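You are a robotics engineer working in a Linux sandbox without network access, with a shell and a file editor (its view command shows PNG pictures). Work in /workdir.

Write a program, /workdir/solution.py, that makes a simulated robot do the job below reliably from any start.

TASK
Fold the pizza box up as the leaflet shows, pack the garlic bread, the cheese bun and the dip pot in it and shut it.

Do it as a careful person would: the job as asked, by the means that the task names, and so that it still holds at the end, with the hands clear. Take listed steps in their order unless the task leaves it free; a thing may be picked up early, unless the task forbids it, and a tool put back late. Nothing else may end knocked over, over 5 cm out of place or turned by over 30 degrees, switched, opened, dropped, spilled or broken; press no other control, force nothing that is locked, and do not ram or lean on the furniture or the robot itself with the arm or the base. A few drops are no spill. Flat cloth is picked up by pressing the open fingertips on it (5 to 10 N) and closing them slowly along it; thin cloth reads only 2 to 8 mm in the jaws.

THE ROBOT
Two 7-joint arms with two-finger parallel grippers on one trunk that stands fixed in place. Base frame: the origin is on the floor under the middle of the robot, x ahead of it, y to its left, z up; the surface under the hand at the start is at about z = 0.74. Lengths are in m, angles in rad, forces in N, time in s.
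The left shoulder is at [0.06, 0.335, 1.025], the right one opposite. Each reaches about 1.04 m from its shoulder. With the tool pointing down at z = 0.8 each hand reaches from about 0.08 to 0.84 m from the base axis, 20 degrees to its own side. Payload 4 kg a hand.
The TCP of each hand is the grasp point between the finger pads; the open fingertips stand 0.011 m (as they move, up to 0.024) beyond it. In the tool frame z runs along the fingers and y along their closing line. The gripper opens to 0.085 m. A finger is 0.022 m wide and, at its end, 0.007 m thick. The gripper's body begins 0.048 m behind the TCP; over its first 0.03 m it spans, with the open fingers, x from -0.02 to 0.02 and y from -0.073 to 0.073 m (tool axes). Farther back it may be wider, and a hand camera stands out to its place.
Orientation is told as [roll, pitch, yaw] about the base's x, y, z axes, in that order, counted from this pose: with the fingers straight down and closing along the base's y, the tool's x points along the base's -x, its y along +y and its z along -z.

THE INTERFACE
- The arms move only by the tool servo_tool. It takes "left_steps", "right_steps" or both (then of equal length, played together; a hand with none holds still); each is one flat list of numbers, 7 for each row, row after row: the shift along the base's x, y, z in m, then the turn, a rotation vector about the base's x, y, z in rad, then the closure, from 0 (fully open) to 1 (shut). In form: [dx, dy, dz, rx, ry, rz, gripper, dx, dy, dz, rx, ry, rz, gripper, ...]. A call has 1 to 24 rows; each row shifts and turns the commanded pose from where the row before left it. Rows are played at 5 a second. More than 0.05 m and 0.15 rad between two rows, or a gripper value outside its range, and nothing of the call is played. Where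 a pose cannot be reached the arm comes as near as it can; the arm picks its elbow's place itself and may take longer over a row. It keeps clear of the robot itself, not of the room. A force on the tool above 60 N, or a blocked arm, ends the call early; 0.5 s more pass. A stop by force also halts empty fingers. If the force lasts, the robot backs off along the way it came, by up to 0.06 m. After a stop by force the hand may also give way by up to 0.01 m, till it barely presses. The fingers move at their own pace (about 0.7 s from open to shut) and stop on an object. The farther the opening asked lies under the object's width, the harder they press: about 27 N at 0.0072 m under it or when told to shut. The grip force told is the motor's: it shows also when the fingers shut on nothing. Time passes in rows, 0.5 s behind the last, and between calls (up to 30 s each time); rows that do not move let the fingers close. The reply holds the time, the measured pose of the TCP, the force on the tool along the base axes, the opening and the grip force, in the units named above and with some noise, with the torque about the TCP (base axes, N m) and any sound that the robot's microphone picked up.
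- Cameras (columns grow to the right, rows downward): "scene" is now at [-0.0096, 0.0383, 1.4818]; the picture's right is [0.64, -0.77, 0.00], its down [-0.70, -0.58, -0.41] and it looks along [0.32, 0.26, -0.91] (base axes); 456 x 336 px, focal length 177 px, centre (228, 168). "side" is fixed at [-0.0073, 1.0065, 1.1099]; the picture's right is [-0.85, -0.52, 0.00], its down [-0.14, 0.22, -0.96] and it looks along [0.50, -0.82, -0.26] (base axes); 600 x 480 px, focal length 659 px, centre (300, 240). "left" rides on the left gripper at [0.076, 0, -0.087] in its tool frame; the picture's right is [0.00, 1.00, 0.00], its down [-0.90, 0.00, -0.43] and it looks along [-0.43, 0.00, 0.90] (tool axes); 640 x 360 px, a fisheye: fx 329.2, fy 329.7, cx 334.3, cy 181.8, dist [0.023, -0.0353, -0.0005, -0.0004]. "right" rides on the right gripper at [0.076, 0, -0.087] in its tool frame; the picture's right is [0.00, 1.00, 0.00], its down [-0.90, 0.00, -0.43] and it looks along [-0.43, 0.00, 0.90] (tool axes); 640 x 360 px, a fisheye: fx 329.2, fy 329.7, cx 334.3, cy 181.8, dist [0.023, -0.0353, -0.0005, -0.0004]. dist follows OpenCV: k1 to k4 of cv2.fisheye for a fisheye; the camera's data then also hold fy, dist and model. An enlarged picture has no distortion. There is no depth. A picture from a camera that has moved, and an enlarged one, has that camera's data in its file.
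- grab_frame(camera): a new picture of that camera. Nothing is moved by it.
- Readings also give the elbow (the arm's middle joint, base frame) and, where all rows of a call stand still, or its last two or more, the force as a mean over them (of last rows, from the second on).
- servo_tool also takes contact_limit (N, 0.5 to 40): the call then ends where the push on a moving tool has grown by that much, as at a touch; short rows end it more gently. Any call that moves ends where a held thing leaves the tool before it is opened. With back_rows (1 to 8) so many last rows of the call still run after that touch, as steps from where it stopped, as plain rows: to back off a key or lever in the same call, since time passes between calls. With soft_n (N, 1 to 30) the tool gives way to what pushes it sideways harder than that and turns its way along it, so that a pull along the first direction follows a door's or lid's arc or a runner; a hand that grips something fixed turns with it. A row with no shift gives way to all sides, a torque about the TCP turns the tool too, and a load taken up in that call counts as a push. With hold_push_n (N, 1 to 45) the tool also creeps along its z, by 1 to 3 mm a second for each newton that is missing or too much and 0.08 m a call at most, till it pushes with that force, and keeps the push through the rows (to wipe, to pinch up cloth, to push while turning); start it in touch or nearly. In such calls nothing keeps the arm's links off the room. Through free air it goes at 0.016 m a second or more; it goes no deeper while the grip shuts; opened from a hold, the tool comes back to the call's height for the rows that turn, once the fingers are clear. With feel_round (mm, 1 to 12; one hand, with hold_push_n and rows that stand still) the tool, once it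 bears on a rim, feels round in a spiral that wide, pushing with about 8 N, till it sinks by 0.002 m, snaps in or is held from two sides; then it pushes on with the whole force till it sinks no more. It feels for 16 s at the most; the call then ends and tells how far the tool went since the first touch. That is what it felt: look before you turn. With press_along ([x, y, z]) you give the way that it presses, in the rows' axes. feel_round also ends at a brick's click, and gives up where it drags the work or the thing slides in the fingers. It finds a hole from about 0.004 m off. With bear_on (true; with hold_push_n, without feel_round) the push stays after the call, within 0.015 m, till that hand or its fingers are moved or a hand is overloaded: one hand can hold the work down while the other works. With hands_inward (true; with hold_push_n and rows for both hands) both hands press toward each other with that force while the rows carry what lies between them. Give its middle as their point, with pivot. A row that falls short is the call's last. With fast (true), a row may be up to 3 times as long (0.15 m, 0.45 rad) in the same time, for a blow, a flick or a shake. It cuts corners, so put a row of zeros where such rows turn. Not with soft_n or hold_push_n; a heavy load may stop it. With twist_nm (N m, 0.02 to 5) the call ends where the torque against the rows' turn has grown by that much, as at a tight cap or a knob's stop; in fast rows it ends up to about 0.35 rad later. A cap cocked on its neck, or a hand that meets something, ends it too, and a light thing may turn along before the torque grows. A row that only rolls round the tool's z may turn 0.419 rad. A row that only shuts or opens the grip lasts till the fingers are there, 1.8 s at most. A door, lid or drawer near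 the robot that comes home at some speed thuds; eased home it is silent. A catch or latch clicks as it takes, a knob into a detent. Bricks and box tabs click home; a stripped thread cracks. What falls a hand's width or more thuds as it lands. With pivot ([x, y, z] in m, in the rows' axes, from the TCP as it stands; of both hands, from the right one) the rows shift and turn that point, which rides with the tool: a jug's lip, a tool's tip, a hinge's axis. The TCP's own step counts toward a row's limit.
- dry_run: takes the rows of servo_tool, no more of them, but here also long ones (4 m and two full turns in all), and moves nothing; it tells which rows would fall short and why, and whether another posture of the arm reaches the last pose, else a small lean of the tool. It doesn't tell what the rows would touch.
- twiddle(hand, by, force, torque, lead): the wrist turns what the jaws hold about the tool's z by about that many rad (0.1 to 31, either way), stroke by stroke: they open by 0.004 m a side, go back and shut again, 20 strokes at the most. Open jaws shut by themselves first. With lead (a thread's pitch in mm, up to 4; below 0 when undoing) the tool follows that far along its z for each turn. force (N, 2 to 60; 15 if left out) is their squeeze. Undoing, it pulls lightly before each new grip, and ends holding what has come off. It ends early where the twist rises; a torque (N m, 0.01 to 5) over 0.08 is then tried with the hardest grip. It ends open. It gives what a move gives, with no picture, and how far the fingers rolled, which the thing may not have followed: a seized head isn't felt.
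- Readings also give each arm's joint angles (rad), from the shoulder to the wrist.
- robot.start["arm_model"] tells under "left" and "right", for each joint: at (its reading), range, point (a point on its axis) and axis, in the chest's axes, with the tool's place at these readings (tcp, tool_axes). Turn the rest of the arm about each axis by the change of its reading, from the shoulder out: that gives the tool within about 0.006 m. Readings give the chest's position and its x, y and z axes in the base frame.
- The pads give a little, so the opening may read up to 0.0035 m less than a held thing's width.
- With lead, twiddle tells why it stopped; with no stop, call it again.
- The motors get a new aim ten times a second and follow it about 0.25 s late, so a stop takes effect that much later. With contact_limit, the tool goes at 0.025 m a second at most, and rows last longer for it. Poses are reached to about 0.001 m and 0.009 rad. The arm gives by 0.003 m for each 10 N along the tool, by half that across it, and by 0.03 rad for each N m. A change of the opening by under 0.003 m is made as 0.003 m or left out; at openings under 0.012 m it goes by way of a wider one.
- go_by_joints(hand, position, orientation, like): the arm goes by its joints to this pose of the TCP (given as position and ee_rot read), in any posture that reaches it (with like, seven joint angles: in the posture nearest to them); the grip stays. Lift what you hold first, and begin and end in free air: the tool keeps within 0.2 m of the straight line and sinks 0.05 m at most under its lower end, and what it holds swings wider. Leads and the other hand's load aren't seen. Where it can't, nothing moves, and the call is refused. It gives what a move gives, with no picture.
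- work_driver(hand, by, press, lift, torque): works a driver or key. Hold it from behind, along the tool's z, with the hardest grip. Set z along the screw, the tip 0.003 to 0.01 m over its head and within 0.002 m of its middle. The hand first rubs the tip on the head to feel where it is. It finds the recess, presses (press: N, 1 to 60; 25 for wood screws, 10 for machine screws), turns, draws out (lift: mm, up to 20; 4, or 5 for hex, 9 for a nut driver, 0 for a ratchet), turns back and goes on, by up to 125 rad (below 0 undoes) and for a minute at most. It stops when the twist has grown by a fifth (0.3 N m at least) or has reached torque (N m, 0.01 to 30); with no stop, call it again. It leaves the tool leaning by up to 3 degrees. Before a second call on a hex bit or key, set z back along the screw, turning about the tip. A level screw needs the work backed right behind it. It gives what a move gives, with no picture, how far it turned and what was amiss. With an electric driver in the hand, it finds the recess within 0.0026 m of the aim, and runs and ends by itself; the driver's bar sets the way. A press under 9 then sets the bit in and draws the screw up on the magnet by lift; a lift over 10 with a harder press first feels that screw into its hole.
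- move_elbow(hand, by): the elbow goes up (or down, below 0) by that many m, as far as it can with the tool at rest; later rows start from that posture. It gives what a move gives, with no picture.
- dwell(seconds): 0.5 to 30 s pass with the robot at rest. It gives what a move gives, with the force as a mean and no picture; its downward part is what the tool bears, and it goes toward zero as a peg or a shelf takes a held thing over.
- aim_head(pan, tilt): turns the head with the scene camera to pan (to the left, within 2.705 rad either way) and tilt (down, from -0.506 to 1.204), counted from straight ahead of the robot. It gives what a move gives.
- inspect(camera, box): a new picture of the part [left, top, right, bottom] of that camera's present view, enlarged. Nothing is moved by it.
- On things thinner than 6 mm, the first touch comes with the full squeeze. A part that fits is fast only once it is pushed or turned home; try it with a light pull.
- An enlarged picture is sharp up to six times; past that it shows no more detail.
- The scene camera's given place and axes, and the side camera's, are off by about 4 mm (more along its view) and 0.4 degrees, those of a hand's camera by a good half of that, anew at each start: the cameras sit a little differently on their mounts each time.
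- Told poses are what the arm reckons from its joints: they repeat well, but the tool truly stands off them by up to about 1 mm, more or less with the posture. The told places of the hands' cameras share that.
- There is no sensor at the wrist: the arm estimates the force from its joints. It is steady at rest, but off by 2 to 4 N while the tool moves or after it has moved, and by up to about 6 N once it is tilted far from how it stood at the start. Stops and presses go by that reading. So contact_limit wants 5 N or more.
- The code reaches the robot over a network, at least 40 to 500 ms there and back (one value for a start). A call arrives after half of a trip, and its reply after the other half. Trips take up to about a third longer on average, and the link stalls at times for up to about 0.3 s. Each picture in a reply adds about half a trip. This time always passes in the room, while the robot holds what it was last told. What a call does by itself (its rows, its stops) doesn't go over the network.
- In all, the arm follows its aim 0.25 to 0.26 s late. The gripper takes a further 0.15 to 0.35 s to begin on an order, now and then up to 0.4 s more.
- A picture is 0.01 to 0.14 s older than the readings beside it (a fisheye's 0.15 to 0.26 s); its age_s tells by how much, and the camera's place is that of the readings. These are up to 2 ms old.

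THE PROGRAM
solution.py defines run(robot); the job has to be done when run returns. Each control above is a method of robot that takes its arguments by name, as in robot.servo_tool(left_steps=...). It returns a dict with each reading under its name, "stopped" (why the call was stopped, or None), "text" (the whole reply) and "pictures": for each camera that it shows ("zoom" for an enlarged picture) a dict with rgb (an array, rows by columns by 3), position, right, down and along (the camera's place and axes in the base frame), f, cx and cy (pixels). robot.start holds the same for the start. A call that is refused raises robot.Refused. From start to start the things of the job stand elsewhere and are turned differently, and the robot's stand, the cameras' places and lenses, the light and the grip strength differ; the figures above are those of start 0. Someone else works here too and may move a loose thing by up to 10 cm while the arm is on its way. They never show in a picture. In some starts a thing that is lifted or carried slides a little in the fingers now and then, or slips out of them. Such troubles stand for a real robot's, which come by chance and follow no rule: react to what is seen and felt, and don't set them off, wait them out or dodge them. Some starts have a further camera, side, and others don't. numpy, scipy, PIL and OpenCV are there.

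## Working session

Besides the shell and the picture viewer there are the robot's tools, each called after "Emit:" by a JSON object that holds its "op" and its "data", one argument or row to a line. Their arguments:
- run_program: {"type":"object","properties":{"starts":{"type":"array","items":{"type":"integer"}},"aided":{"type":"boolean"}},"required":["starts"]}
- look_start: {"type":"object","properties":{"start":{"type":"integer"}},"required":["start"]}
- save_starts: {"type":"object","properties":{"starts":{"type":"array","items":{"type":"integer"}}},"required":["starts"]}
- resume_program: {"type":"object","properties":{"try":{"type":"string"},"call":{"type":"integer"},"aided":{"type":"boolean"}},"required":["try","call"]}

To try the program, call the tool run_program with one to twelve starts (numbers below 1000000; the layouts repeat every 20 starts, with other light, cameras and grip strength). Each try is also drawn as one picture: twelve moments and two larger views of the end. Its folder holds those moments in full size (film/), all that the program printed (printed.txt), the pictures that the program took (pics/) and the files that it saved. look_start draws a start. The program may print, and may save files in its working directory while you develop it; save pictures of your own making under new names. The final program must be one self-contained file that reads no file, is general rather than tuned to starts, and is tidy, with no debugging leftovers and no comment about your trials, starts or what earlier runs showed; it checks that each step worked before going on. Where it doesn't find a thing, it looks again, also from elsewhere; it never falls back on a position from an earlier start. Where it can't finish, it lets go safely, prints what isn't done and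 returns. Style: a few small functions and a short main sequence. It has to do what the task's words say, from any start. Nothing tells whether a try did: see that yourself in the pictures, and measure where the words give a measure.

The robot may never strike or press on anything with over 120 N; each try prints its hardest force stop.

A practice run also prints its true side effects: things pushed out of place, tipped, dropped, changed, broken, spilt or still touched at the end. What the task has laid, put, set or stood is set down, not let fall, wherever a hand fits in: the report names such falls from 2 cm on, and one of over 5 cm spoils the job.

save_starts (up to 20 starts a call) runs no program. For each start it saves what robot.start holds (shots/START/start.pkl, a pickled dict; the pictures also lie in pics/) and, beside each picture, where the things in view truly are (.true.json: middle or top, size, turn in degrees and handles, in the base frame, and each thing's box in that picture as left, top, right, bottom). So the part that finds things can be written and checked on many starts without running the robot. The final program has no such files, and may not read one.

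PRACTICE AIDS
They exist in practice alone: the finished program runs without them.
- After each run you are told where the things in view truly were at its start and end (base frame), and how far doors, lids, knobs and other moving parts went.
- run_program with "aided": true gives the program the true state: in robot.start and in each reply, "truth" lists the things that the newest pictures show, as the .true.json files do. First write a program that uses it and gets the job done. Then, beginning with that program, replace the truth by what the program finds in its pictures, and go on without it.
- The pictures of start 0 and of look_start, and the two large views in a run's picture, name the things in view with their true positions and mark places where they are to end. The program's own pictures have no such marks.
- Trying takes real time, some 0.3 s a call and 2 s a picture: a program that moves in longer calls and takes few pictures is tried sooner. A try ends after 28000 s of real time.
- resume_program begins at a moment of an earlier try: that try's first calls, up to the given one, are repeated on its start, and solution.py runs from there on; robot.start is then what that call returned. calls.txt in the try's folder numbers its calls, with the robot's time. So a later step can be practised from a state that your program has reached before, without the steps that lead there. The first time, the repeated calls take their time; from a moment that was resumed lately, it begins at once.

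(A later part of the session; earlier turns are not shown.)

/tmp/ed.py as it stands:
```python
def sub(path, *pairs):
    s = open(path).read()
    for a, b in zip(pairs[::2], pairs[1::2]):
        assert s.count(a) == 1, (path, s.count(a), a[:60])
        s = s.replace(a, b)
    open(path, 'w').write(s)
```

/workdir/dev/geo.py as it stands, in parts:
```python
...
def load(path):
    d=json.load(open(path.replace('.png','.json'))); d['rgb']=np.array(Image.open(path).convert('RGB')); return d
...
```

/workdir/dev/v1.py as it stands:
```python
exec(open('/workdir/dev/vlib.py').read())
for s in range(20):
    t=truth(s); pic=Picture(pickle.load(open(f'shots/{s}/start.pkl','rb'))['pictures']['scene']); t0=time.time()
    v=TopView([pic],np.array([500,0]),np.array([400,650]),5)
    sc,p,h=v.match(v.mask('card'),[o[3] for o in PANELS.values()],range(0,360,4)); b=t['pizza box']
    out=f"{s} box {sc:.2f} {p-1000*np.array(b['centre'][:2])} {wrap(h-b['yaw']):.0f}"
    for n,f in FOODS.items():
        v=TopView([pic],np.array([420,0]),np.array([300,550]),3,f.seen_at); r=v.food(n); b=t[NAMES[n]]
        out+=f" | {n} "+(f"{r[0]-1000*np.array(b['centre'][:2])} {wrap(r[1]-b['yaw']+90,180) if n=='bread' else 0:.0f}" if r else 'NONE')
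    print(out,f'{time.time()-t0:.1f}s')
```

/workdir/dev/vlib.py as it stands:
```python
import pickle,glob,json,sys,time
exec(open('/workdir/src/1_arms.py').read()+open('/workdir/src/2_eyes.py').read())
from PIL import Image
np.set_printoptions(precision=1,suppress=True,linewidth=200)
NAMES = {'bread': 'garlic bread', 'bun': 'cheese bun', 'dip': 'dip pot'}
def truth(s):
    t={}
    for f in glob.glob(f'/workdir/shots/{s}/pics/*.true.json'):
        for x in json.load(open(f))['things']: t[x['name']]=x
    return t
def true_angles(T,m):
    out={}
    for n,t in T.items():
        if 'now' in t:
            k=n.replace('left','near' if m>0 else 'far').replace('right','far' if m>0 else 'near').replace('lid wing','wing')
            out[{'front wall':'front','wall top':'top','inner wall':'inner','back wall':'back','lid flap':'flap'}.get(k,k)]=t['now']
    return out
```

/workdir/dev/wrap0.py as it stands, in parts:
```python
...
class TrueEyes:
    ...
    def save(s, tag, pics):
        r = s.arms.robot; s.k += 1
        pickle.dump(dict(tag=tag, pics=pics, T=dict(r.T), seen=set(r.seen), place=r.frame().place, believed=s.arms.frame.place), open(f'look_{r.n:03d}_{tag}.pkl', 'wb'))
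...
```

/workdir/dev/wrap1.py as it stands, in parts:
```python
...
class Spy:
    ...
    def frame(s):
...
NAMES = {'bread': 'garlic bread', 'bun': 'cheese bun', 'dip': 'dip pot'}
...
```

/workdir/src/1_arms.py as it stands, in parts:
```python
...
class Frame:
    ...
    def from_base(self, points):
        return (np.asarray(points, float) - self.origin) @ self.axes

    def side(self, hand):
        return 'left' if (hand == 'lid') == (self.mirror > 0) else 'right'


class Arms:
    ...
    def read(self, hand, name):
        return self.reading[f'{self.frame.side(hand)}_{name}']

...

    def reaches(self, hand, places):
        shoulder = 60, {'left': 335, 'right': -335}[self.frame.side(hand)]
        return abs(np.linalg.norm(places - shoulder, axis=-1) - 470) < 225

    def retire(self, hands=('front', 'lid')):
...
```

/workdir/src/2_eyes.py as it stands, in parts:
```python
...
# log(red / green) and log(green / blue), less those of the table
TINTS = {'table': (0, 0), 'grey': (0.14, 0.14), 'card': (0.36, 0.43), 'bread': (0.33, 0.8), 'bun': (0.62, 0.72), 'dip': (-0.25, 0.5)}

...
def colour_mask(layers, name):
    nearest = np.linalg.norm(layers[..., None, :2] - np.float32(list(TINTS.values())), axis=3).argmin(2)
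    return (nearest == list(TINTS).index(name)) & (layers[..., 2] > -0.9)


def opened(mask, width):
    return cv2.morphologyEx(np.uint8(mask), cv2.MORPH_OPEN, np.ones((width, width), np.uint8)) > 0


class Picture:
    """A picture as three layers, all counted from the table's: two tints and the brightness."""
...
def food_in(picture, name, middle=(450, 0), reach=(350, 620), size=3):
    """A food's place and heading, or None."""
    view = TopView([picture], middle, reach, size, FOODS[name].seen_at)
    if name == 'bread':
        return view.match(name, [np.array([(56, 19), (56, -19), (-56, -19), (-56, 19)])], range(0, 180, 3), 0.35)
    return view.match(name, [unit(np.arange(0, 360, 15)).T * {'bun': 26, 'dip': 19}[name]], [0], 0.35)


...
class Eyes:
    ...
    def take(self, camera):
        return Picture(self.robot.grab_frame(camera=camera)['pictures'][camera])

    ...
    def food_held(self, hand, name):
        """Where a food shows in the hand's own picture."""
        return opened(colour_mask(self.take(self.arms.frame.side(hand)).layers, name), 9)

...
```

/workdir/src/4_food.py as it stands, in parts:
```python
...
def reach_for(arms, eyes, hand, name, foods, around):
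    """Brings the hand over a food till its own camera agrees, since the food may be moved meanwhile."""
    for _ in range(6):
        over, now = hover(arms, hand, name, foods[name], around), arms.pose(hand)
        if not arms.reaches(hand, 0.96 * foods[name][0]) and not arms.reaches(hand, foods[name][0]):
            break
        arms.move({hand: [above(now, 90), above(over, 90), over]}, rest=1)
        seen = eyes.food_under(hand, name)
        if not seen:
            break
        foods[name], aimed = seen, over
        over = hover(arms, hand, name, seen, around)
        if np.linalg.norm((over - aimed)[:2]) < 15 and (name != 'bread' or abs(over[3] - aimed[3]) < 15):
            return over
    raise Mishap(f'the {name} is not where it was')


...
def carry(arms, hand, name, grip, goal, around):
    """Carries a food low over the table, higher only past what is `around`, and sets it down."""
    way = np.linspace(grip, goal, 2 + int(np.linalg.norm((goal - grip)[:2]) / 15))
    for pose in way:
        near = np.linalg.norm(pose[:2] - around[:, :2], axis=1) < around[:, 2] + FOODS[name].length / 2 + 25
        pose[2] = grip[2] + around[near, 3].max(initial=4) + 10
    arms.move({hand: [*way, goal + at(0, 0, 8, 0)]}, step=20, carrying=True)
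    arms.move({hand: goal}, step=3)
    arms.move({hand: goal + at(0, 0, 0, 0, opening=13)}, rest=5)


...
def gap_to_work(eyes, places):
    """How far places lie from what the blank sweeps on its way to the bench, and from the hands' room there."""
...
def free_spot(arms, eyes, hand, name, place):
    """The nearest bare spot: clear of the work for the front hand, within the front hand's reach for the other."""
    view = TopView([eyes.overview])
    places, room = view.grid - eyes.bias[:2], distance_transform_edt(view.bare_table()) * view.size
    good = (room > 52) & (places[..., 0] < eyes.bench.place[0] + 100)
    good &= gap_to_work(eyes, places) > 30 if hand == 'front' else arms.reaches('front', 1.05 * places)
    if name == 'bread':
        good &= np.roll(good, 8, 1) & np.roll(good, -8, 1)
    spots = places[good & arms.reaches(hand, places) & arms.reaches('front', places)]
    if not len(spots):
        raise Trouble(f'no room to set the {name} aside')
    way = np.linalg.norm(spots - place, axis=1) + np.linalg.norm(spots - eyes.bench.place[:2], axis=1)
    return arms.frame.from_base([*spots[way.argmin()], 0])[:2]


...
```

Emit:
{"op": "run_program", "data": {
  "starts": [8,5],
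  "aided": true
}}

```text
start 8: the program ran to its end; ended at 627 s after 416 calls; force stops 0; side effects: none; picture: runs/069_start8/film.png
truly, at the start (base frame, m): pizza box middle [0.463, 0.09, 0.741], turned -174.0 degrees; garlic bread middle [0.236, 0.094, 0.751], turned -81.0 degrees; pizza box inside top [0.463, 0.089, 0.743], turned -174.0 degrees; cheese bun middle [0.253, -0.045, 0.753], turned 25.0 degrees; dip pot middle [0.229, -0.185, 0.753], turned 29.0 degrees; pizza box left front ear middle [0.555, 0.214, 0.741], turned to -0.0 degrees (shut 90.0, open 0.0); pizza box front wall middle [0.451, 0.2, 0.741], turned to -0.0 degrees (shut 90.0, open 0.0); pizza box wall top middle [0.448, 0.228, 0.741], turned to -0.0 degrees (shut 90.0, open 0.0); pizza box inner wall middle [0.445, 0.254, 0.741], turned to 0.0 degrees (shut 90.0, open 0.0); pizza box left side middle [0.568, 0.102, 0.741], turned to 0.0 degrees (shut 90.0, open 0.0); pizza box lid flap middle [0.498, -0.225, 0.741], turned to 0.0 degrees (shut 90.0, open 0.0); pizza box right front ear middle [0.346, 0.19, 0.741], turned to -0.0 degrees (shut 90.0, open 0.0); pizza box lid middle [0.487, -0.125, 0.741], turned to 0.0 degrees (shut 90.0, open 0.0); pizza box right side middle [0.358, 0.079, 0.741], turned to 0.0 degrees (shut 90.0, open 0.0); pizza box left lid wing middle [0.582, -0.117, 0.741], turned to 0.0 degrees (shut 90.0, open 0.0); pizza box right lid wing middle [0.392, -0.138, 0.741], turned to 0.0 degrees (shut 90.0, open 0.0)
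truly, at the end (base frame, m): pizza box middle [0.463, 0.09, 0.741], turned -174.0 degrees; garlic bread middle [0.344, 0.39, 0.751], turned -180.0 degrees; pizza box inside top [0.463, 0.089, 0.743], turned -174.0 degrees; cheese bun middle [0.481, 0.39, 0.753], turned 25.0 degrees; dip pot middle [0.255, 0.191, 0.753], turned 34.0 degrees; pizza box inner wall middle [0.445, 0.254, 0.741], turned to 0.0 degrees (shut 90.0, open 0.0); pizza box wall top middle [0.448, 0.228, 0.741], turned to -0.0 degrees (shut 90.0, open 0.0); pizza box front wall middle [0.451, 0.2, 0.741], turned to -0.0 degrees (shut 90.0, open 0.0); pizza box left front ear middle [0.555, 0.214, 0.741], turned to -0.0 degrees (shut 90.0, open 0.0); pizza box right front ear middle [0.346, 0.19, 0.741], turned to -0.0 degrees (shut 90.0, open 0.0); pizza box lid flap middle [0.498, -0.225, 0.741], turned to 0.0 degrees (shut 90.0, open 0.0); pizza box left side middle [0.568, 0.102, 0.741], turned to 0.0 degrees (shut 90.0, open 0.0); pizza box right side middle [0.358, 0.079, 0.741], turned to 0.0 degrees (shut 90.0, open 0.0); pizza box right lid wing middle [0.392, -0.138, 0.741], turned to 0.0 degrees (shut 90.0, open 0.0); pizza box lid middle [0.487, -0.125, 0.741], turned to 0.0 degrees (shut 90.0, open 0.0); pizza box back wall middle [0.475, -0.02, 0.741], turned to -0.0 degrees (shut 90.0, open 0.0)
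truly, parts that move: pizza box left front ear turns from 90 (shut) to 0 (open) degrees: -0 at the start, -0 to -0 on the way, -0 at the end; pizza box front wall turns from 90 (shut) to 0 (open) degrees: -0 at the start, -0 to -0 on the way, -0 at the end; pizza box wall top turns from 90 (shut) to 0 (open) degrees: -0 at the start, -0 to -0 on the way, -0 at the end; pizza box inner wall turns from 90 (shut) to 0 (open) degrees: 0 at the start, 0 to 0 on the way, 0 at the end; pizza box left side turns from 90 (shut) to 0 (open) degrees: 0 at the start, 0 to 0 on the way, 0 at the end; pizza box lid flap turns from 90 (shut) to 0 (open) degrees: 0 at the start, 0 to 0 on the way, 0 at the end; pizza box right front ear turns from 90 (shut) to 0 (open) degrees: -0 at the start, -0 to -0 on the way, -0 at the end; pizza box lid turns from 90 (shut) to 0 (open) degrees: 0 at the start, 0 to 0 on the way, 0 at the end
== lay_out from call 0
bench [ 445.   80. -180.]
#7 7s[ 27 -10   6] err[9.1 1.4 0.1]
  #20 front holds bread: 0.04 g1.0
  #38 front holds bun: 0.05 g1.4
  #57 front holds dip: 0.04 g7.3
   ! 59 left hand out of reach, approached as far as the arm can: row 5 (row 5: joint 4 at its end (1 is at the shoulder); short by 0.008 m and 0.0 rad)
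an arm was stopped (out of reach); looking again
  under dip [-5. -2.]
  #76 lid holds dip: 0.63 g8.1
  under dip [-7. -2.]
  #88 lid holds dip: 81.00 g11.3
  under dip [-7. -2.]
  #100 lid holds dip: 0.00 g11.8
  under dip [-7. -2.]
  #112 lid holds dip: 0.53 g14.9
no hold on the dip; looking again
  under dip [-5. -1.]
  #129 lid holds dip: 0.39 g7.0
  under dip [-7. -2.]
  #141 lid holds dip: 126.00 g10.7
  under dip [-8. -3.]
  #153 lid holds dip: 81.00 g12.1
  under dip [-7. -2.]
  #165 lid holds dip: 0.00 g15.2
no hold on the dip; looking again
  under dip [-6. -2.]
  #182 lid holds dip: 0.76 g7.4
  under dip [-8. -2.]
  #194 lid holds dip: 0.00 g11.0
  under dip [-8. -2.]
  #206 lid holds dip: 0.00 g11.6
  under dip [-8. -2.]
  #218 lid holds dip: 0.00 g15.1
no hold on the dip; looking again
  under dip [-5. -1.]
  #235 lid holds dip: 1.02 g7.4
  under dip [-6. -2.]
  #247 lid holds dip: 1.05 g8.2
  under dip [-7. -2.]
  #259 lid holds dip: 0.00 g11.1
  under dip [-8. -2.]
  #271 lid holds dip: 0.00 g14.9
no hold on the dip; looking again
  under dip [-6. -1.]
  #288 lid holds dip: 1.00 g6.8
  under dip [-8. -2.]
  #300 lid holds dip: 0.00 g10.3
  under dip [-8. -2.]
  #312 lid holds dip: 0.00 g11.5
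  under dip None
the dip is not where it was; looking again
  under dip [-6. -2.]
  #331 lid holds dip: 1.00 g7.5
  under dip [-9. -2.]
  #343 lid holds dip: 0.00 g7.8
  under dip None
the dip is not where it was; looking again
  under dip [-6. -1.]
  #362 lid holds dip: 1.00 g7.1
  under dip [-8. -1.]
  #374 lid holds dip: 0.00 g10.8
  under dip None
the dip is not where it was; looking again
  under dip [-6. -2.]
  #393 lid holds dip: 1.00 g6.3
  under dip None
the dip is not where it was; looking again
  under dip [-6.  1.]
  #412 front holds dip: 0.00 g7.6
the dip is not where it was; looking again
TROUBLE 416 cannot clear the food out of the way {'front': array([  -0., -300.,  160.,  -90.,    0.,   -0.,    0.]), 'lid': array([  5., 550., 240.,  90.,  -0.,   0.,  85.])} ['run:1091', 'lay_out:937', 'make_room:903', 'clear_bench:878']

start 5: the program ran to its end; ended at 811 s after 576 calls; force stops 0; side effects: none; picture: runs/069_start5/film.png
truly, at the start (base frame, m): pizza box middle [0.664, -0.052, 0.741], turned -180.0 degrees; garlic bread middle [0.465, 0.168, 0.751], turned 45.0 degrees; pizza box inside top [0.664, -0.054, 0.743], turned -180.0 degrees; cheese bun middle [0.464, -0.123, 0.753], turned 86.0 degrees; dip pot middle [0.429, -0.321, 0.753], turned -31.0 degrees; pizza box right lid wing middle [0.569, -0.272, 0.741], turned to 0.0 degrees (shut 90.0, open 0.0); pizza box lid flap middle [0.666, -0.369, 0.741], turned to 0.0 degrees (shut 90.0, open 0.0); pizza box lid middle [0.665, -0.268, 0.741], turned to 0.0 degrees (shut 90.0, open 0.0); pizza box right back ear middle [0.559, -0.163, 0.741], turned to 0.0 degrees (shut 90.0, open 0.0); pizza box right front ear middle [0.557, 0.06, 0.741], turned to -0.0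 degrees (shut 90.0, open 0.0); pizza box left lid wing middle [0.761, -0.271, 0.741], turned to 0.0 degrees (shut 90.0, open 0.0); pizza box back wall middle [0.664, -0.163, 0.741], turned to -0.0 degrees (shut 90.0, open 0.0); pizza box right side middle [0.558, -0.053, 0.741], turned to 0.0 degrees (shut 90.0, open 0.0); pizza box inner wall middle [0.662, 0.113, 0.741], turned to 0.0 degrees (shut 90.0, open 0.0); pizza box wall top middle [0.663, 0.086, 0.741], turned to -0.0 degrees (shut 90.0, open 0.0); pizza box front wall middle [0.663, 0.059, 0.741], turned to -0.0 degrees (shut 90.0, open 0.0)
truly, at the end (base frame, m): pizza box middle [0.664, -0.052, 0.741], turned -180.0 degrees; garlic bread middle [0.505, 0.389, 0.751], turned 0.0 degrees; pizza box inside top [0.664, -0.054, 0.743], turned -180.0 degrees; cheese bun middle [0.643, 0.454, 0.753], turned 86.0 degrees; dip pot middle [0.433, -0.333, 0.753], turned -34.0 degrees; pizza box right lid wing middle [0.569, -0.272, 0.741], turned to 0.0 degrees (shut 90.0, open 0.0); pizza box lid flap middle [0.666, -0.369, 0.741], turned to 0.0 degrees (shut 90.0, open 0.0); pizza box lid middle [0.665, -0.268, 0.741], turned to 0.0 degrees (shut 90.0, open 0.0); pizza box right back ear middle [0.559, -0.163, 0.741], turned to 0.0 degrees (shut 90.0, open 0.0); pizza box back wall middle [0.664, -0.163, 0.741], turned to -0.0 degrees (shut 90.0, open 0.0); pizza box left lid wing middle [0.761, -0.271, 0.741], turned to 0.0 degrees (shut 90.0, open 0.0); pizza box left back ear middle [0.77, -0.161, 0.741], turned to 0.0 degrees (shut 90.0, open 0.0); pizza box right side middle [0.558, -0.053, 0.741], turned to 0.0 degrees (shut 90.0, open 0.0); pizza box left side middle [0.769, -0.051, 0.741], turned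 to 0.0 degrees (shut 90.0, open 0.0); leaflet middle [0.907, -0.11, 0.873], turned -91.0 degrees
truly, parts that move: pizza box right lid wing turns from 90 (shut) to 0 (open) degrees: 0 at the start, 0 to 0 on the way, 0 at the end; pizza box lid flap turns from 90 (shut) to 0 (open) degrees: 0 at the start, 0 to 0 on the way, 0 at the end; pizza box lid turns from 90 (shut) to 0 (open) degrees: 0 at the start, 0 to 0 on the way, 0 at the end; pizza box right back ear turns from 90 (shut) to 0 (open) degrees: 0 at the start, 0 to 0 on the way, 0 at the end; pizza box right front ear turns from 90 (shut) to 0 (open) degrees: -0 at the start, -0 to -0 on the way, -0 at the end; pizza box left lid wing turns from 90 (shut) to 0 (open) degrees: 0 at the start, 0 to 0 on the way, 0 at the end; pizza box back wall turns from 90 (shut) to 0 (open) degrees: -0 at the start, -0 to -0 on the way, -0 at the end; pizza box right side turns from 90 (shut) to 0 (open) degrees: 0 at the start, 0 to 0 on the way, 0 at the end
== lay_out from call 0
bench [ 545.   80. -180.]
#8 13s[126 125   0] err[ 7.6 -6.  -0.6]
   ! 15 stopped in row 4 (left hand): the held thing left the tool
  #22 front holds bread: 0.02 g0.6
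  #40 front holds bun: 0.05 g1.4
  #59 lid holds dip: 0.38 g7.6
  #71 lid holds dip: 0.33 g10.5
  #83 lid holds dip: 0.33 g15.4
  #95 lid holds dip: 0.33 g16.5
no hold on the dip; looking again
  #112 lid holds dip: 0.39 g8.9
  #124 lid holds dip: 0.25 g11.8
  #136 lid holds dip: 0.46 g15.3
  #148 lid holds dip: 0.26 g16.3
no hold on the dip; looking again
  #165 lid holds dip: 0.32 g8.0
  #177 lid holds dip: 0.54 g10.5
  #189 lid holds dip: 0.33 g12.2
  #201 lid holds dip: 0.43 g17.6
no hold on the dip; looking again
  #218 lid holds dip: 0.50 g8.9
  #230 lid holds dip: 0.34 g10.9
  #242 lid holds dip: 0.38 g15.9
  #254 lid holds dip: 0.28 g17.9
no hold on the dip; looking again
  #271 lid holds dip: 0.37 g8.9
  #283 lid holds dip: 0.31 g11.5
  #295 lid holds dip: 0.30 g14.6
  #307 lid holds dip: 0.43 g16.4
no hold on the dip; looking again
  #324 lid holds dip: 0.45 g8.4
  #336 lid holds dip: 0.32 g11.4
  #348 lid holds dip: 0.30 g15.8
  #360 lid holds dip: 0.43 g16.0
no hold on the dip; looking again
  #377 lid holds dip: 0.47 g7.9
  #389 lid holds dip: 0.48 g11.5
  #401 lid holds dip: 0.32 g14.1
  #413 lid holds dip: 0.27 g16.2
no hold on the dip; looking again
  #430 lid holds dip: 0.53 g7.7
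  #442 lid holds dip: 0.36 g10.8
  #454 lid holds dip: 0.38 g14.9
  #466 lid holds dip: 0.29 g17.3
no hold on the dip; looking again
  #483 lid holds dip: 0.30 g8.6
  #495 lid holds dip: 0.49 g11.2
  #507 lid holds dip: 0.43 g15.6
  #519 lid holds dip: 0.34 g16.1
no hold on the dip; looking again
  #536 lid holds dip: 0.38 g8.8
  #548 lid holds dip: 0.33 g11.6
  #560 lid holds dip: 0.30 g14.8
  #572 lid holds dip: 0.40 g16.5
no hold on the dip; looking again
TROUBLE 576 cannot clear the food out of the way {'front': array([ -95., -390.,  240.,  -90.,   -0.,   -0.,   85.]), 'lid': array([ -0., 440., 160.,  90.,   0.,  -0.,   0.])} ['run:1091', 'lay_out:937', 'make_room:903', 'clear_bench:878']
```

```bash
cd /workdir && cat > dev/v4.py <<'E'
exec(open('/workdir/dev/vlib.py').read())
rows=[]
for run,ns in (('069_start8',(52,57,71,76)),('069_start5',(17,22,54,59))):
    fs=[f for f in sorted(glob.glob(f'runs/{run}/look_*')) if 'left' in f or 'right' in f]; r1=[];r2=[]
    for n in ns:
        f=min(fs,key=lambda f:abs(int(f.split('_')[-2])-n)-0.1*(int(f.split('_')[-2])>n)); p=Picture(pickle.load(open(f,'rb'))['pics'][0])
        r1.append(p.data['rgb']); r2.append(np.uint8(np.dstack([colour_mask(p.layers,k) for k in('bun','dip','bread')])*255))
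        g=(p.layers[...,0]<-0.15)&(p.layers[...,1]>0.25)
        if g.sum()>500: print(f,np.percentile(p.layers[g],[5,50,95],axis=0).round(2).tolist())
    rows+=[np.hstack(r1),np.hstack(r2)]
Image.fromarray(np.vstack(rows)).resize((1280,720)).save('dev/t.png')
E
python3 dev/v4.py; cat runs/069_start8/log.txt | sed -n '40,48p' | cut -c1-130
```

```text
runs/069_start8/look_055_left.pkl [[-0.53, 0.63, -0.78], [-0.26, 0.73, -0.66], [-0.16, 0.97, -0.53]]
runs/069_start8/look_057_left.pkl [[-0.54, 0.63, -0.78], [-0.25, 0.73, -0.66], [-0.16, 0.98, -0.54]]
runs/069_start8/look_074_right.pkl [[-0.56, 0.71, -1.32], [-0.45, 0.93, -1.1], [-0.24, 1.04, -0.75]]
runs/069_start8/look_076_right.pkl [[-0.55, 0.72, -1.31], [-0.44, 0.92, -1.11], [-0.24, 1.03, -0.75]]
runs/069_start5/look_057_right.pkl [[-0.53, 0.66, -0.91], [-0.36, 0.83, -0.75], [-0.18, 1.0, -0.59]]
runs/069_start5/look_059_right.pkl [[-0.54, 0.66, -0.91], [-0.36, 0.83, -0.77], [-0.18, 1.01, -0.61]]
53 dwell 86.1 | [ 227.8 -184.4  772.9] F[ 0.3 -1.  -0.2] w48.4/-1.0 g7.2 q[ 0.8  1.  -0.8  1.5  0.8  1.   1.3] | [ 449.6 -470.   9
54 dwell 87.7 | [ 227.8 -184.4  772.9] F[ 0.1 -1.1 -0.2] w48.4/-1.0 g7.3 q[ 0.8  1.  -0.8  1.5  0.8  1.   1.3] | [ 449.6 -470.   9
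56 servo 90.0 | [ 228.  -184.2  786.6] F[ 0.7 -1.7 -1.8] w48.4/45.5 g7.3 q[ 0.8  1.  -0.8  1.5  0.8  1.   1.3] | [ 449.6 -470.   9
58 servo 95.6 | [250.2 157.3 786.4] F[ 0.5 -1.1 -1.7] w48.4/45.5 g7.2 q[ 0.1  0.6 -0.8  2.4  1.1  0.5  1.3] | [ 449.7 -470.   990.
59 servo 98.4 | [255.8 223.9 787.3] F[ 0.7 -2.1  0.2] w48.4/45.5 g7.0 q[-0.4  1.1 -1.5  2.5  1.3  1.2  1. ] | [ 449.6 -470.   990.
60 servo 100.2 | [255.9 224.  784.2] F[ 0.9 -2.3  0.7] w62.4/62.0 g0.0 q[-0.4  1.1 -1.5  2.5  1.4  1.2  1. ] | [ 449.6 -470.   990
61 servo 101.6 | [255.1 224.1 857.8] F[ 0.3 -0.9 -2. ] w62.4/62.0 g0.1 q[-0.5  1.  -1.8  2.4  1.   1.2  1.2] | [ 449.6 -470.   990
62 servo 104.6 | [445.  380.  924.3] F[ 0.7 -2.3  0.4] w0.0/0.0 g31.4 q[-1.   0.9 -1.5  1.9  0.9  1.4  0.8] | [ 449.6 -470.   990.
64 servo 106.7 | [449.4 469.9 990.8] F[ 1.1 -1.6 -0.5] w85.3/85.0 g0.1 q[-1.2  0.9 -1.6  1.7  0.9  1.6  1.1] | [ 449.6 -470.   990
```

View /workdir/dev/t.png

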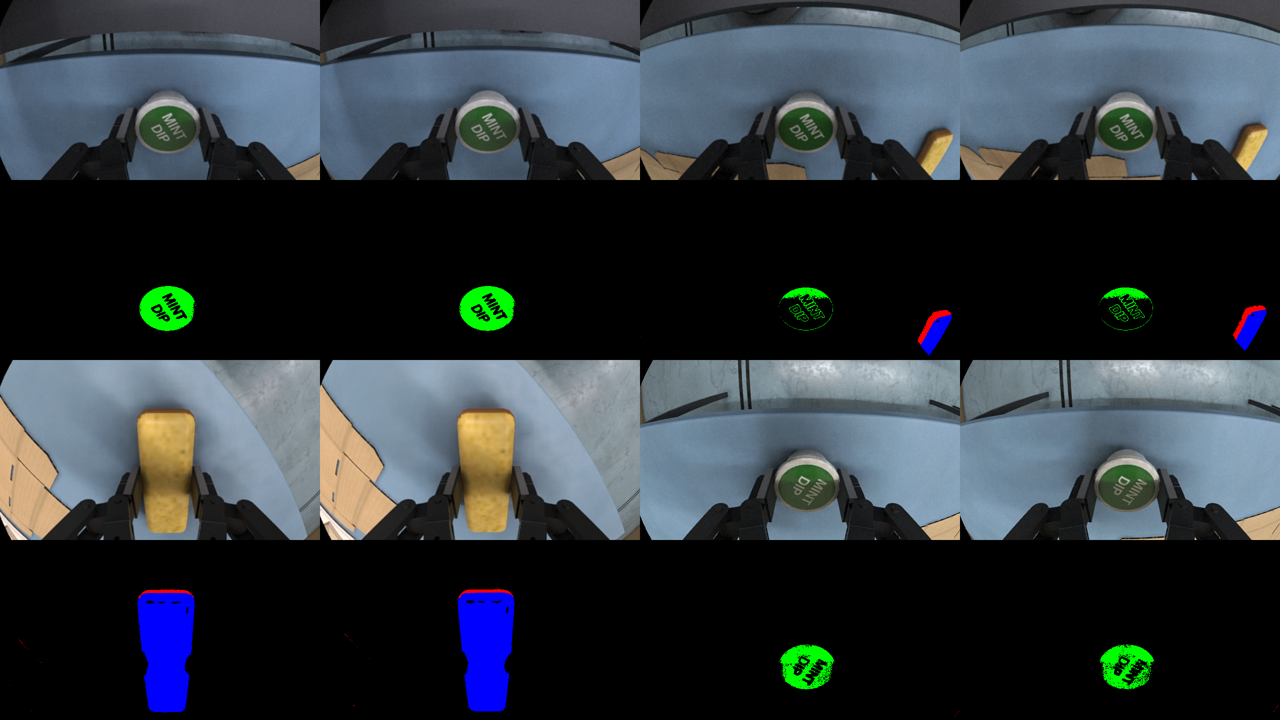

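```bash
cd /workdir && python3 - <<'E'
import sys; sys.path.insert(0,'/workdir/dev')
from ed import sub
sub('src/2_eyes.py',"(layers[..., 2] > -0.9)","(layers[..., 2] > -1.6)","'dip': (-0.25, 0.5)","'dip': (-0.25, 0.55)",
"        return opened(colour_mask(self.take(self.arms.frame.side(hand)).layers, name), 9)",
"        mask = colour_mask(self.take(self.arms.frame.side(hand)).layers, name)\n        return opened(~opened(~opened(mask, 3), 19), 19)")
sub('src/1_arms.py','''    def reaches(self, hand, places):
        shoulder = 60, {'left': 335, 'right': -335}[self.frame.side(hand)]
        return abs(np.linalg.norm(places - shoulder, axis=-1) - 470) < 225
''','''    def shoulder(self, hand):
        return np.array([60, {'left': 335, 'right': -335}[self.frame.side(hand)]])

    def reaches(self, hand, places, spare=0):
        return abs(np.linalg.norm(places - self.shoulder(hand), axis=-1) - 472) < 222 - spare
''')
sub('src/4_food.py',"        if not arms.reaches(hand, 0.96 * foods[name][0]) and not arms.reaches(hand, foods[name][0]):","        if not arms.reaches(hand, foods[name][0], -18):",
'''    good &= gap_to_work(eyes, places) > 30 if hand == 'front' else arms.reaches('front', 1.05 * places)
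''','''    if hand == 'front':
        good &= gap_to_work(eyes, places) > 30
''',"arms.reaches(hand, places) & arms.reaches('front', places)]","arms.reaches(hand, places, 40) & arms.reaches('front', places, 40)]",
'''    for pose in way:
''','''    shoulder = arms.frame.from_base([*arms.shoulder(hand), 0])[:2]
    for pose in way:
        pose[:2] = shoulder + (pose[:2] - shoulder) * max(1, 270 / np.linalg.norm(pose[:2] - shoulder))
''')
E
cat > dev/v5.py <<'E'
exec(open('/workdir/dev/vlib.py').read())
for run in sys.argv[1:]:
    fs=[f for f in sorted(glob.glob(f'runs/{run}/look_*')) if 'left' in f or 'right' in f]; last=None; out=[]
    for f in fs[:30]:
        d=pickle.load(open(f,'rb')); p=Picture(d['pics'][0]); n=int(f.split('_')[-2])
        name=min(NAMES,key=lambda k:np.linalg.norm(np.array(d['T'][NAMES[k]]['centre'][:2])*1000-p.eye[:2]-p.data['along'][:2]*np.array(170)))
        m=colour_mask(p.layers,name); m=opened(~opened(~opened(m,3),19),19)
        if last and n-last[0]==2 and abs(p.eye[2]-last[2]-14)<2: out.append(f'{name}{(m^last[1]).sum()/m.sum():.2f}')
        elif p.eye[2]>885:
            r=food_in(p,name,p.eye[:2]+np.array(p.data['along'][:2])*170,(160,160),1); out.append(str(r and r[0]-np.array(d['T'][NAMES[name]]['centre'][:2])*1000))
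        last=n,m,p.eye[2]
    print(*out)
E
python3 dev/v5.py 069_start8 069_start5; python3 dev/v1.py 2>&1 | cut -c1-0 >/dev/null; dev/mk.sh wrap1.py
```

```text
[-0.5 -3.4] bread0.06 [-1.7  0.4] bun0.01 [-0.2  0.5] dip0.00 [-3.2 -1.1] dip0.01 [-2.5 -0.9] dip0.01 [-2.1 -1.4] dip0.00 [-2.1 -0.9] dip0.00 [-2.9 -1.6] dip0.01 [-2.2 -0.9] dip0.00 [-3.1 -2.2] dip0.00
[-2.1 -1.5] bread0.02 [-2.   0.1] bun0.02 [0.4 0. ] dip0.02 [ 0.7 -1.1] dip0.02 [ 1.1 -0.9] dip0.02 [ 0.9 -0.7] dip0.03 [0.5 0.3] dip0.03 [ 1.6 -1. ] dip0.02 [1.1 0.1] dip0.02 [0.8 0.1] dip0.04cut: invalid decreasing range
Try 'cut --help' for more information.
```

Emit:
{"op": "run_program", "data": {
  "starts": [8,5],
  "aided": true
}}

```text
start 8: the program ran to its end; ended at 862 s after 433 calls; force stops 0; side effects: none; picture: runs/070_start8/film.png
truly, at the start (base frame, m): pizza box middle [0.463, 0.09, 0.741], turned -174.0 degrees; garlic bread middle [0.236, 0.094, 0.751], turned -81.0 degrees; pizza box inside top [0.463, 0.089, 0.743], turned -174.0 degrees; cheese bun middle [0.253, -0.045, 0.753], turned 25.0 degrees; dip pot middle [0.229, -0.185, 0.753], turned 29.0 degrees; pizza box left front ear middle [0.555, 0.214, 0.741], turned to -0.0 degrees (shut 90.0, open 0.0); pizza box front wall middle [0.451, 0.2, 0.741], turned to -0.0 degrees (shut 90.0, open 0.0); pizza box wall top middle [0.448, 0.228, 0.741], turned to -0.0 degrees (shut 90.0, open 0.0); pizza box inner wall middle [0.445, 0.254, 0.741], turned to 0.0 degrees (shut 90.0, open 0.0); pizza box left side middle [0.568, 0.102, 0.741], turned to 0.0 degrees (shut 90.0, open 0.0); pizza box lid flap middle [0.498, -0.225, 0.741], turned to 0.0 degrees (shut 90.0, open 0.0); pizza box right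 front ear middle [0.346, 0.19, 0.741], turned to -0.0 degrees (shut 90.0, open 0.0); pizza box lid middle [0.487, -0.125, 0.741], turned to 0.0 degrees (shut 90.0, open 0.0); pizza box right side middle [0.358, 0.079, 0.741], turned to 0.0 degrees (shut 90.0, open 0.0); pizza box left lid wing middle [0.582, -0.117, 0.741], turned to 0.0 degrees (shut 90.0, open 0.0); pizza box right lid wing middle [0.392, -0.138, 0.741], turned to 0.0 degrees (shut 90.0, open 0.0)
truly, at the end (base frame, m): pizza box middle [0.434, 0.094, 0.741], turned -178.0 degrees; garlic bread middle [0.438, 0.046, 0.754], turned -179.0 degrees; pizza box inside top [0.434, 0.093, 0.743], turned -178.0 degrees; cheese bun middle [0.4, 0.118, 0.756], turned 25.0 degrees; dip pot middle [0.471, 0.12, 0.756], turned 30.0 degrees; pizza box wall top middle [0.431, 0.178, 0.79], turned to 89.5 degrees (shut 90.0, open 0.0); pizza box front wall middle [0.431, 0.181, 0.766], turned to 89.4 degrees (shut 90.0, open 0.0); pizza box inner wall middle [0.432, 0.174, 0.766], turned to 89.6 degrees (shut 90.0, open 0.0); pizza box lid flap middle [0.432, 0.17, 0.77], turned to 86.9 degrees (shut 90.0, open 0.0); pizza box left front ear middle [0.484, 0.179, 0.766], turned to 89.6 degrees (shut 90.0, open 0.0); pizza box right front ear middle [0.379, 0.176, 0.766], turned to 89.6 degrees (shut 90.0, open 0.0); pizza box lid middle [0.434, 0.087, 0.789], turned to 92.7 degrees (shut 90.0, open 0.0); pizza box left lid wing middle [0.509, 0.093, 0.771], turned to 96.2 degrees (shut 90.0, open 0.0); pizza box left side middle [0.516, 0.097, 0.766], turned to 89.2 degrees (shut 90.0, open 0.0); pizza box right lid wing middle [0.359, 0.088, 0.771], turned to 95.4 degrees (shut 90.0, open 0.0); pizza box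 right side middle [0.352, 0.092, 0.766], turned to 89.2 degrees (shut 90.0, open 0.0)
truly, parts that move: pizza box left front ear turns from 90 (shut) to 0 (open) degrees: -0 at the start, -61.2 to 155.7 on the way, 89.6 at the end; pizza box front wall turns from 90 (shut) to 0 (open) degrees: -0 at the start, -0 to 90.6 on the way, 89.4 at the end; pizza box wall top turns from 90 (shut) to 0 (open) degrees: -0 at the start, -0 to 98.3 on the way, 89.5 at the end; pizza box inner wall turns from 90 (shut) to 0 (open) degrees: 0 at the start, 0 to 107.9 on the way, 89.6 at the end; pizza box left side turns from 90 (shut) to 0 (open) degrees: 0 at the start, 0 to 155.7 on the way, 89.2 at the end; pizza box lid flap turns from 90 (shut) to 0 (open) degrees: 0 at the start, 0 to 121.8 on the way, 86.9 at the end; pizza box right front ear turns from 90 (shut) to 0 (open) degrees: -0 at the start, -37.3 to 153.9 on the way, 89.6 at the end; pizza box lid turns from 90 (shut) to 0 (open) degrees: 0 at the start, -0.9 to 92.7 on the way, 92.7 at the end
== lay_out from call 0
bench [ 445.   80. -180.]
#7 8s[ 27 -10   6] err[9.1 1.4 0.1]
   ! 19 stopped in row 1 (left hand): the held thing left the tool
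  #21 front holds bread: 0.10 g0.8
  #39 front holds bun: 0.01 g1.7
  #58 front holds dip: 0.00 g7.6
#70 114s[ 26 -10   6] err[8.5 1.9 0.1] mis336
#77 126s[ 4 -4  1] err[8.6 0.8 0.2]
bias [ 8.9 -0.2  0.4] depth -11.5 err[ 0.2 -0.  -0.1]
== fold_sides from call 88
#103 172s[ 0 -1 -1] err[ 0.  -0.  -0.2] ns=56/57
#115 198s[ 1 -1  0] err[-0.  -0.  -0.2] ns=85/86 nfe=-16/-16 nbe=-16/-16
#130 229s[-1 -2  1] err[-0.  -0.4 -0.2] fs=58/58
#142 255s[-1  0  0] err[ 0.4  0.4 -0.2] fs=90/89 ffe=-26/-28 fbe=-28/-28
== fold_front_ears from call 142
#154 282s[ 0 -1  0] err[ 0.2  0.3 -0.3] ffe=90/90
#166 310s[-1 -1  0] err[-0.1  0.4 -0.1] nfe=88/89
#178 333s[ 4 -2 -2] err[-0.2 -0.  -0.1] ns=85/86
#190 357s[-5 -2  2] err[ 0.   0.4 -0.2] fs=90/89
== fold_front from call 190
#207 395s[-1 -2  0] err[ 0.1  0.1 -0.1] front=56/49 top=0/9
== lock_front from call 207
   ! 216 stopped in row 5 (left hand): the held thing left the tool
#236 447s[ 0 -2  0] err[-0.6 -0.3 -0. ] front=90/90 top=89/77 inner=90/102 ffe=102/90
   ! 238 heard: click, click
#243 459s[0 0 0] err[-0.3 -0.5 -0.1] front=90/89 ffe=100/90
== fold_back_ears from call 243
#255 485s[0 0 0] err[ 0.2 -0.8 -0.2] ffe=102/90 fbe=93/92
#267 512s[0 0 0] err[ 0.5 -0.8 -0.2] nbe=92/91 ffe=102/90
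== fold_wings from call 267
#282 544s[-4  2  1] err[ 0.3 -0.4 -0.2] nw=55/56 ffe=104/90
#294 571s[-1  0  0] err[ 0.1 -0.3 -0.1] nw=95/96
#309 604s[ 2  2 -1] err[ 0.5 -0.3 -0.2] fw=54/56
#321 630s[ 0  0 -1] err[ 0.3 -0.1 -0.1] fw=96/96 ffe=106/90
#336 659s[0 0 0] err[ 0.3 -0.6 -0.1] flap=61/60 ffe=100/90
== fold_back from call 336
#353 709s[-1  2 -1] err[ 0.8  1.6 -0.7] back=40/39 nfe=100/90
== pack_food from call 353
  #365 front holds bread: 0.00 g0.0
#373 744s[0 0 0] err[ 0.8  1.8 -0.7]
  #386 front holds bun: 0.01 g1.8
#394 777s[0 0 0] err[ 0.8  1.6 -0.5]
  #407 front holds dip: 0.00 g8.1
#415 811s[0 0 0] err[ 0.8  1.6 -0.5]
== shut_box from call 416
#433 862s[ 0 -1  0] err[ 0.3  1.8 -0.2] lid=88/93 flap=104/87 nw=114/95 fw=106/96 fbe=104/89

start 5: the program ran to its end; ended at 112 s after 68 calls; force stops 0; side effects: none; picture: runs/070_start5/film.png
truly, at the start (base frame, m): pizza box middle [0.664, -0.052, 0.741], turned -180.0 degrees; garlic bread middle [0.465, 0.168, 0.751], turned 45.0 degrees; pizza box inside top [0.664, -0.054, 0.743], turned -180.0 degrees; cheese bun middle [0.464, -0.123, 0.753], turned 86.0 degrees; dip pot middle [0.429, -0.321, 0.753], turned -31.0 degrees; pizza box right lid wing middle [0.569, -0.272, 0.741], turned to 0.0 degrees (shut 90.0, open 0.0); pizza box lid flap middle [0.666, -0.369, 0.741], turned to 0.0 degrees (shut 90.0, open 0.0); pizza box lid middle [0.665, -0.268, 0.741], turned to 0.0 degrees (shut 90.0, open 0.0); pizza box right back ear middle [0.559, -0.163, 0.741], turned to 0.0 degrees (shut 90.0, open 0.0); pizza box right front ear middle [0.557, 0.06, 0.741], turned to -0.0 degrees (shut 90.0, open 0.0); pizza box left lid wing middle [0.761, -0.271, 0.741], turned to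 0.0 degrees (shut 90.0, open 0.0); pizza box back wall middle [0.664, -0.163, 0.741], turned to -0.0 degrees (shut 90.0, open 0.0); pizza box right side middle [0.558, -0.053, 0.741], turned to 0.0 degrees (shut 90.0, open 0.0); pizza box inner wall middle [0.662, 0.113, 0.741], turned to 0.0 degrees (shut 90.0, open 0.0); pizza box wall top middle [0.663, 0.086, 0.741], turned to -0.0 degrees (shut 90.0, open 0.0); pizza box front wall middle [0.663, 0.059, 0.741], turned to -0.0 degrees (shut 90.0, open 0.0)
truly, at the end (base frame, m): pizza box middle [0.664, -0.052, 0.741], turned -180.0 degrees; garlic bread middle [0.503, 0.389, 0.751], turned 0.0 degrees; pizza box inside top [0.664, -0.054, 0.743], turned -180.0 degrees; cheese bun middle [0.643, 0.455, 0.753], turned 86.0 degrees; dip pot middle [0.475, -0.165, 0.753], turned -31.0 degrees; pizza box right lid wing middle [0.569, -0.272, 0.741], turned to 0.0 degrees (shut 90.0, open 0.0); pizza box lid flap middle [0.666, -0.369, 0.741], turned to 0.0 degrees (shut 90.0, open 0.0); pizza box lid middle [0.665, -0.268, 0.741], turned to 0.0 degrees (shut 90.0, open 0.0); pizza box right back ear middle [0.559, -0.163, 0.741], turned to 0.0 degrees (shut 90.0, open 0.0); pizza box left lid wing middle [0.761, -0.271, 0.741], turned to 0.0 degrees (shut 90.0, open 0.0)
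truly, parts that move: pizza box right lid wing turns from 90 (shut) to 0 (open) degrees: 0 at the start, 0 to 0 on the way, 0 at the end; pizza box lid flap turns from 90 (shut) to 0 (open) degrees: 0 at the start, 0 to 0 on the way, 0 at the end; pizza box lid turns from 90 (shut) to 0 (open) degrees: 0 at the start, 0 to 0 on the way, 0 at the end; pizza box right back ear turns from 90 (shut) to 0 (open) degrees: 0 at the start, 0 to 0 on the way, 0 at the end; pizza box right front ear turns from 90 (shut) to 0 (open) degrees: -0 at the start, -0 to -0 on the way, -0 at the end; pizza box left lid wing turns from 90 (shut) to 0 (open) degrees: 0 at the start, 0 to 0 on the way, 0 at the end; pizza box back wall turns from 90 (shut) to 0 (open) degrees: -0 at the start, -0 to -0 on the way, -0 at the end; pizza box right side turns from 90 (shut) to 0 (open) degrees: 0 at the start, 0 to 0 on the way, 0 at the end
== lay_out from call 0
bench [ 545.   80. -180.]
#8 12s[126 125   0] err[ 7.8 -6.6 -0.7]
   ! 15 stopped in row 4 (left hand): the held thing left the tool
  #22 front holds bread: 0.01 g1.0
  #40 front holds bun: 0.02 g0.5
  under dip [-2. -5.]
  #61 lid holds dip: 0.01 g7.9
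TROUBLE 68 no room to set the dip aside {'front': array([ -95., -390.,  240.,  -90.,   -0.,   -0.,   85.]), 'lid': array([-95., 550., 240.,  90.,   0.,  -0.,  85.])} ['run:1097', 'lay_out:943', 'make_room:909', 'clear_bench:883', 'free_spot:866']
```

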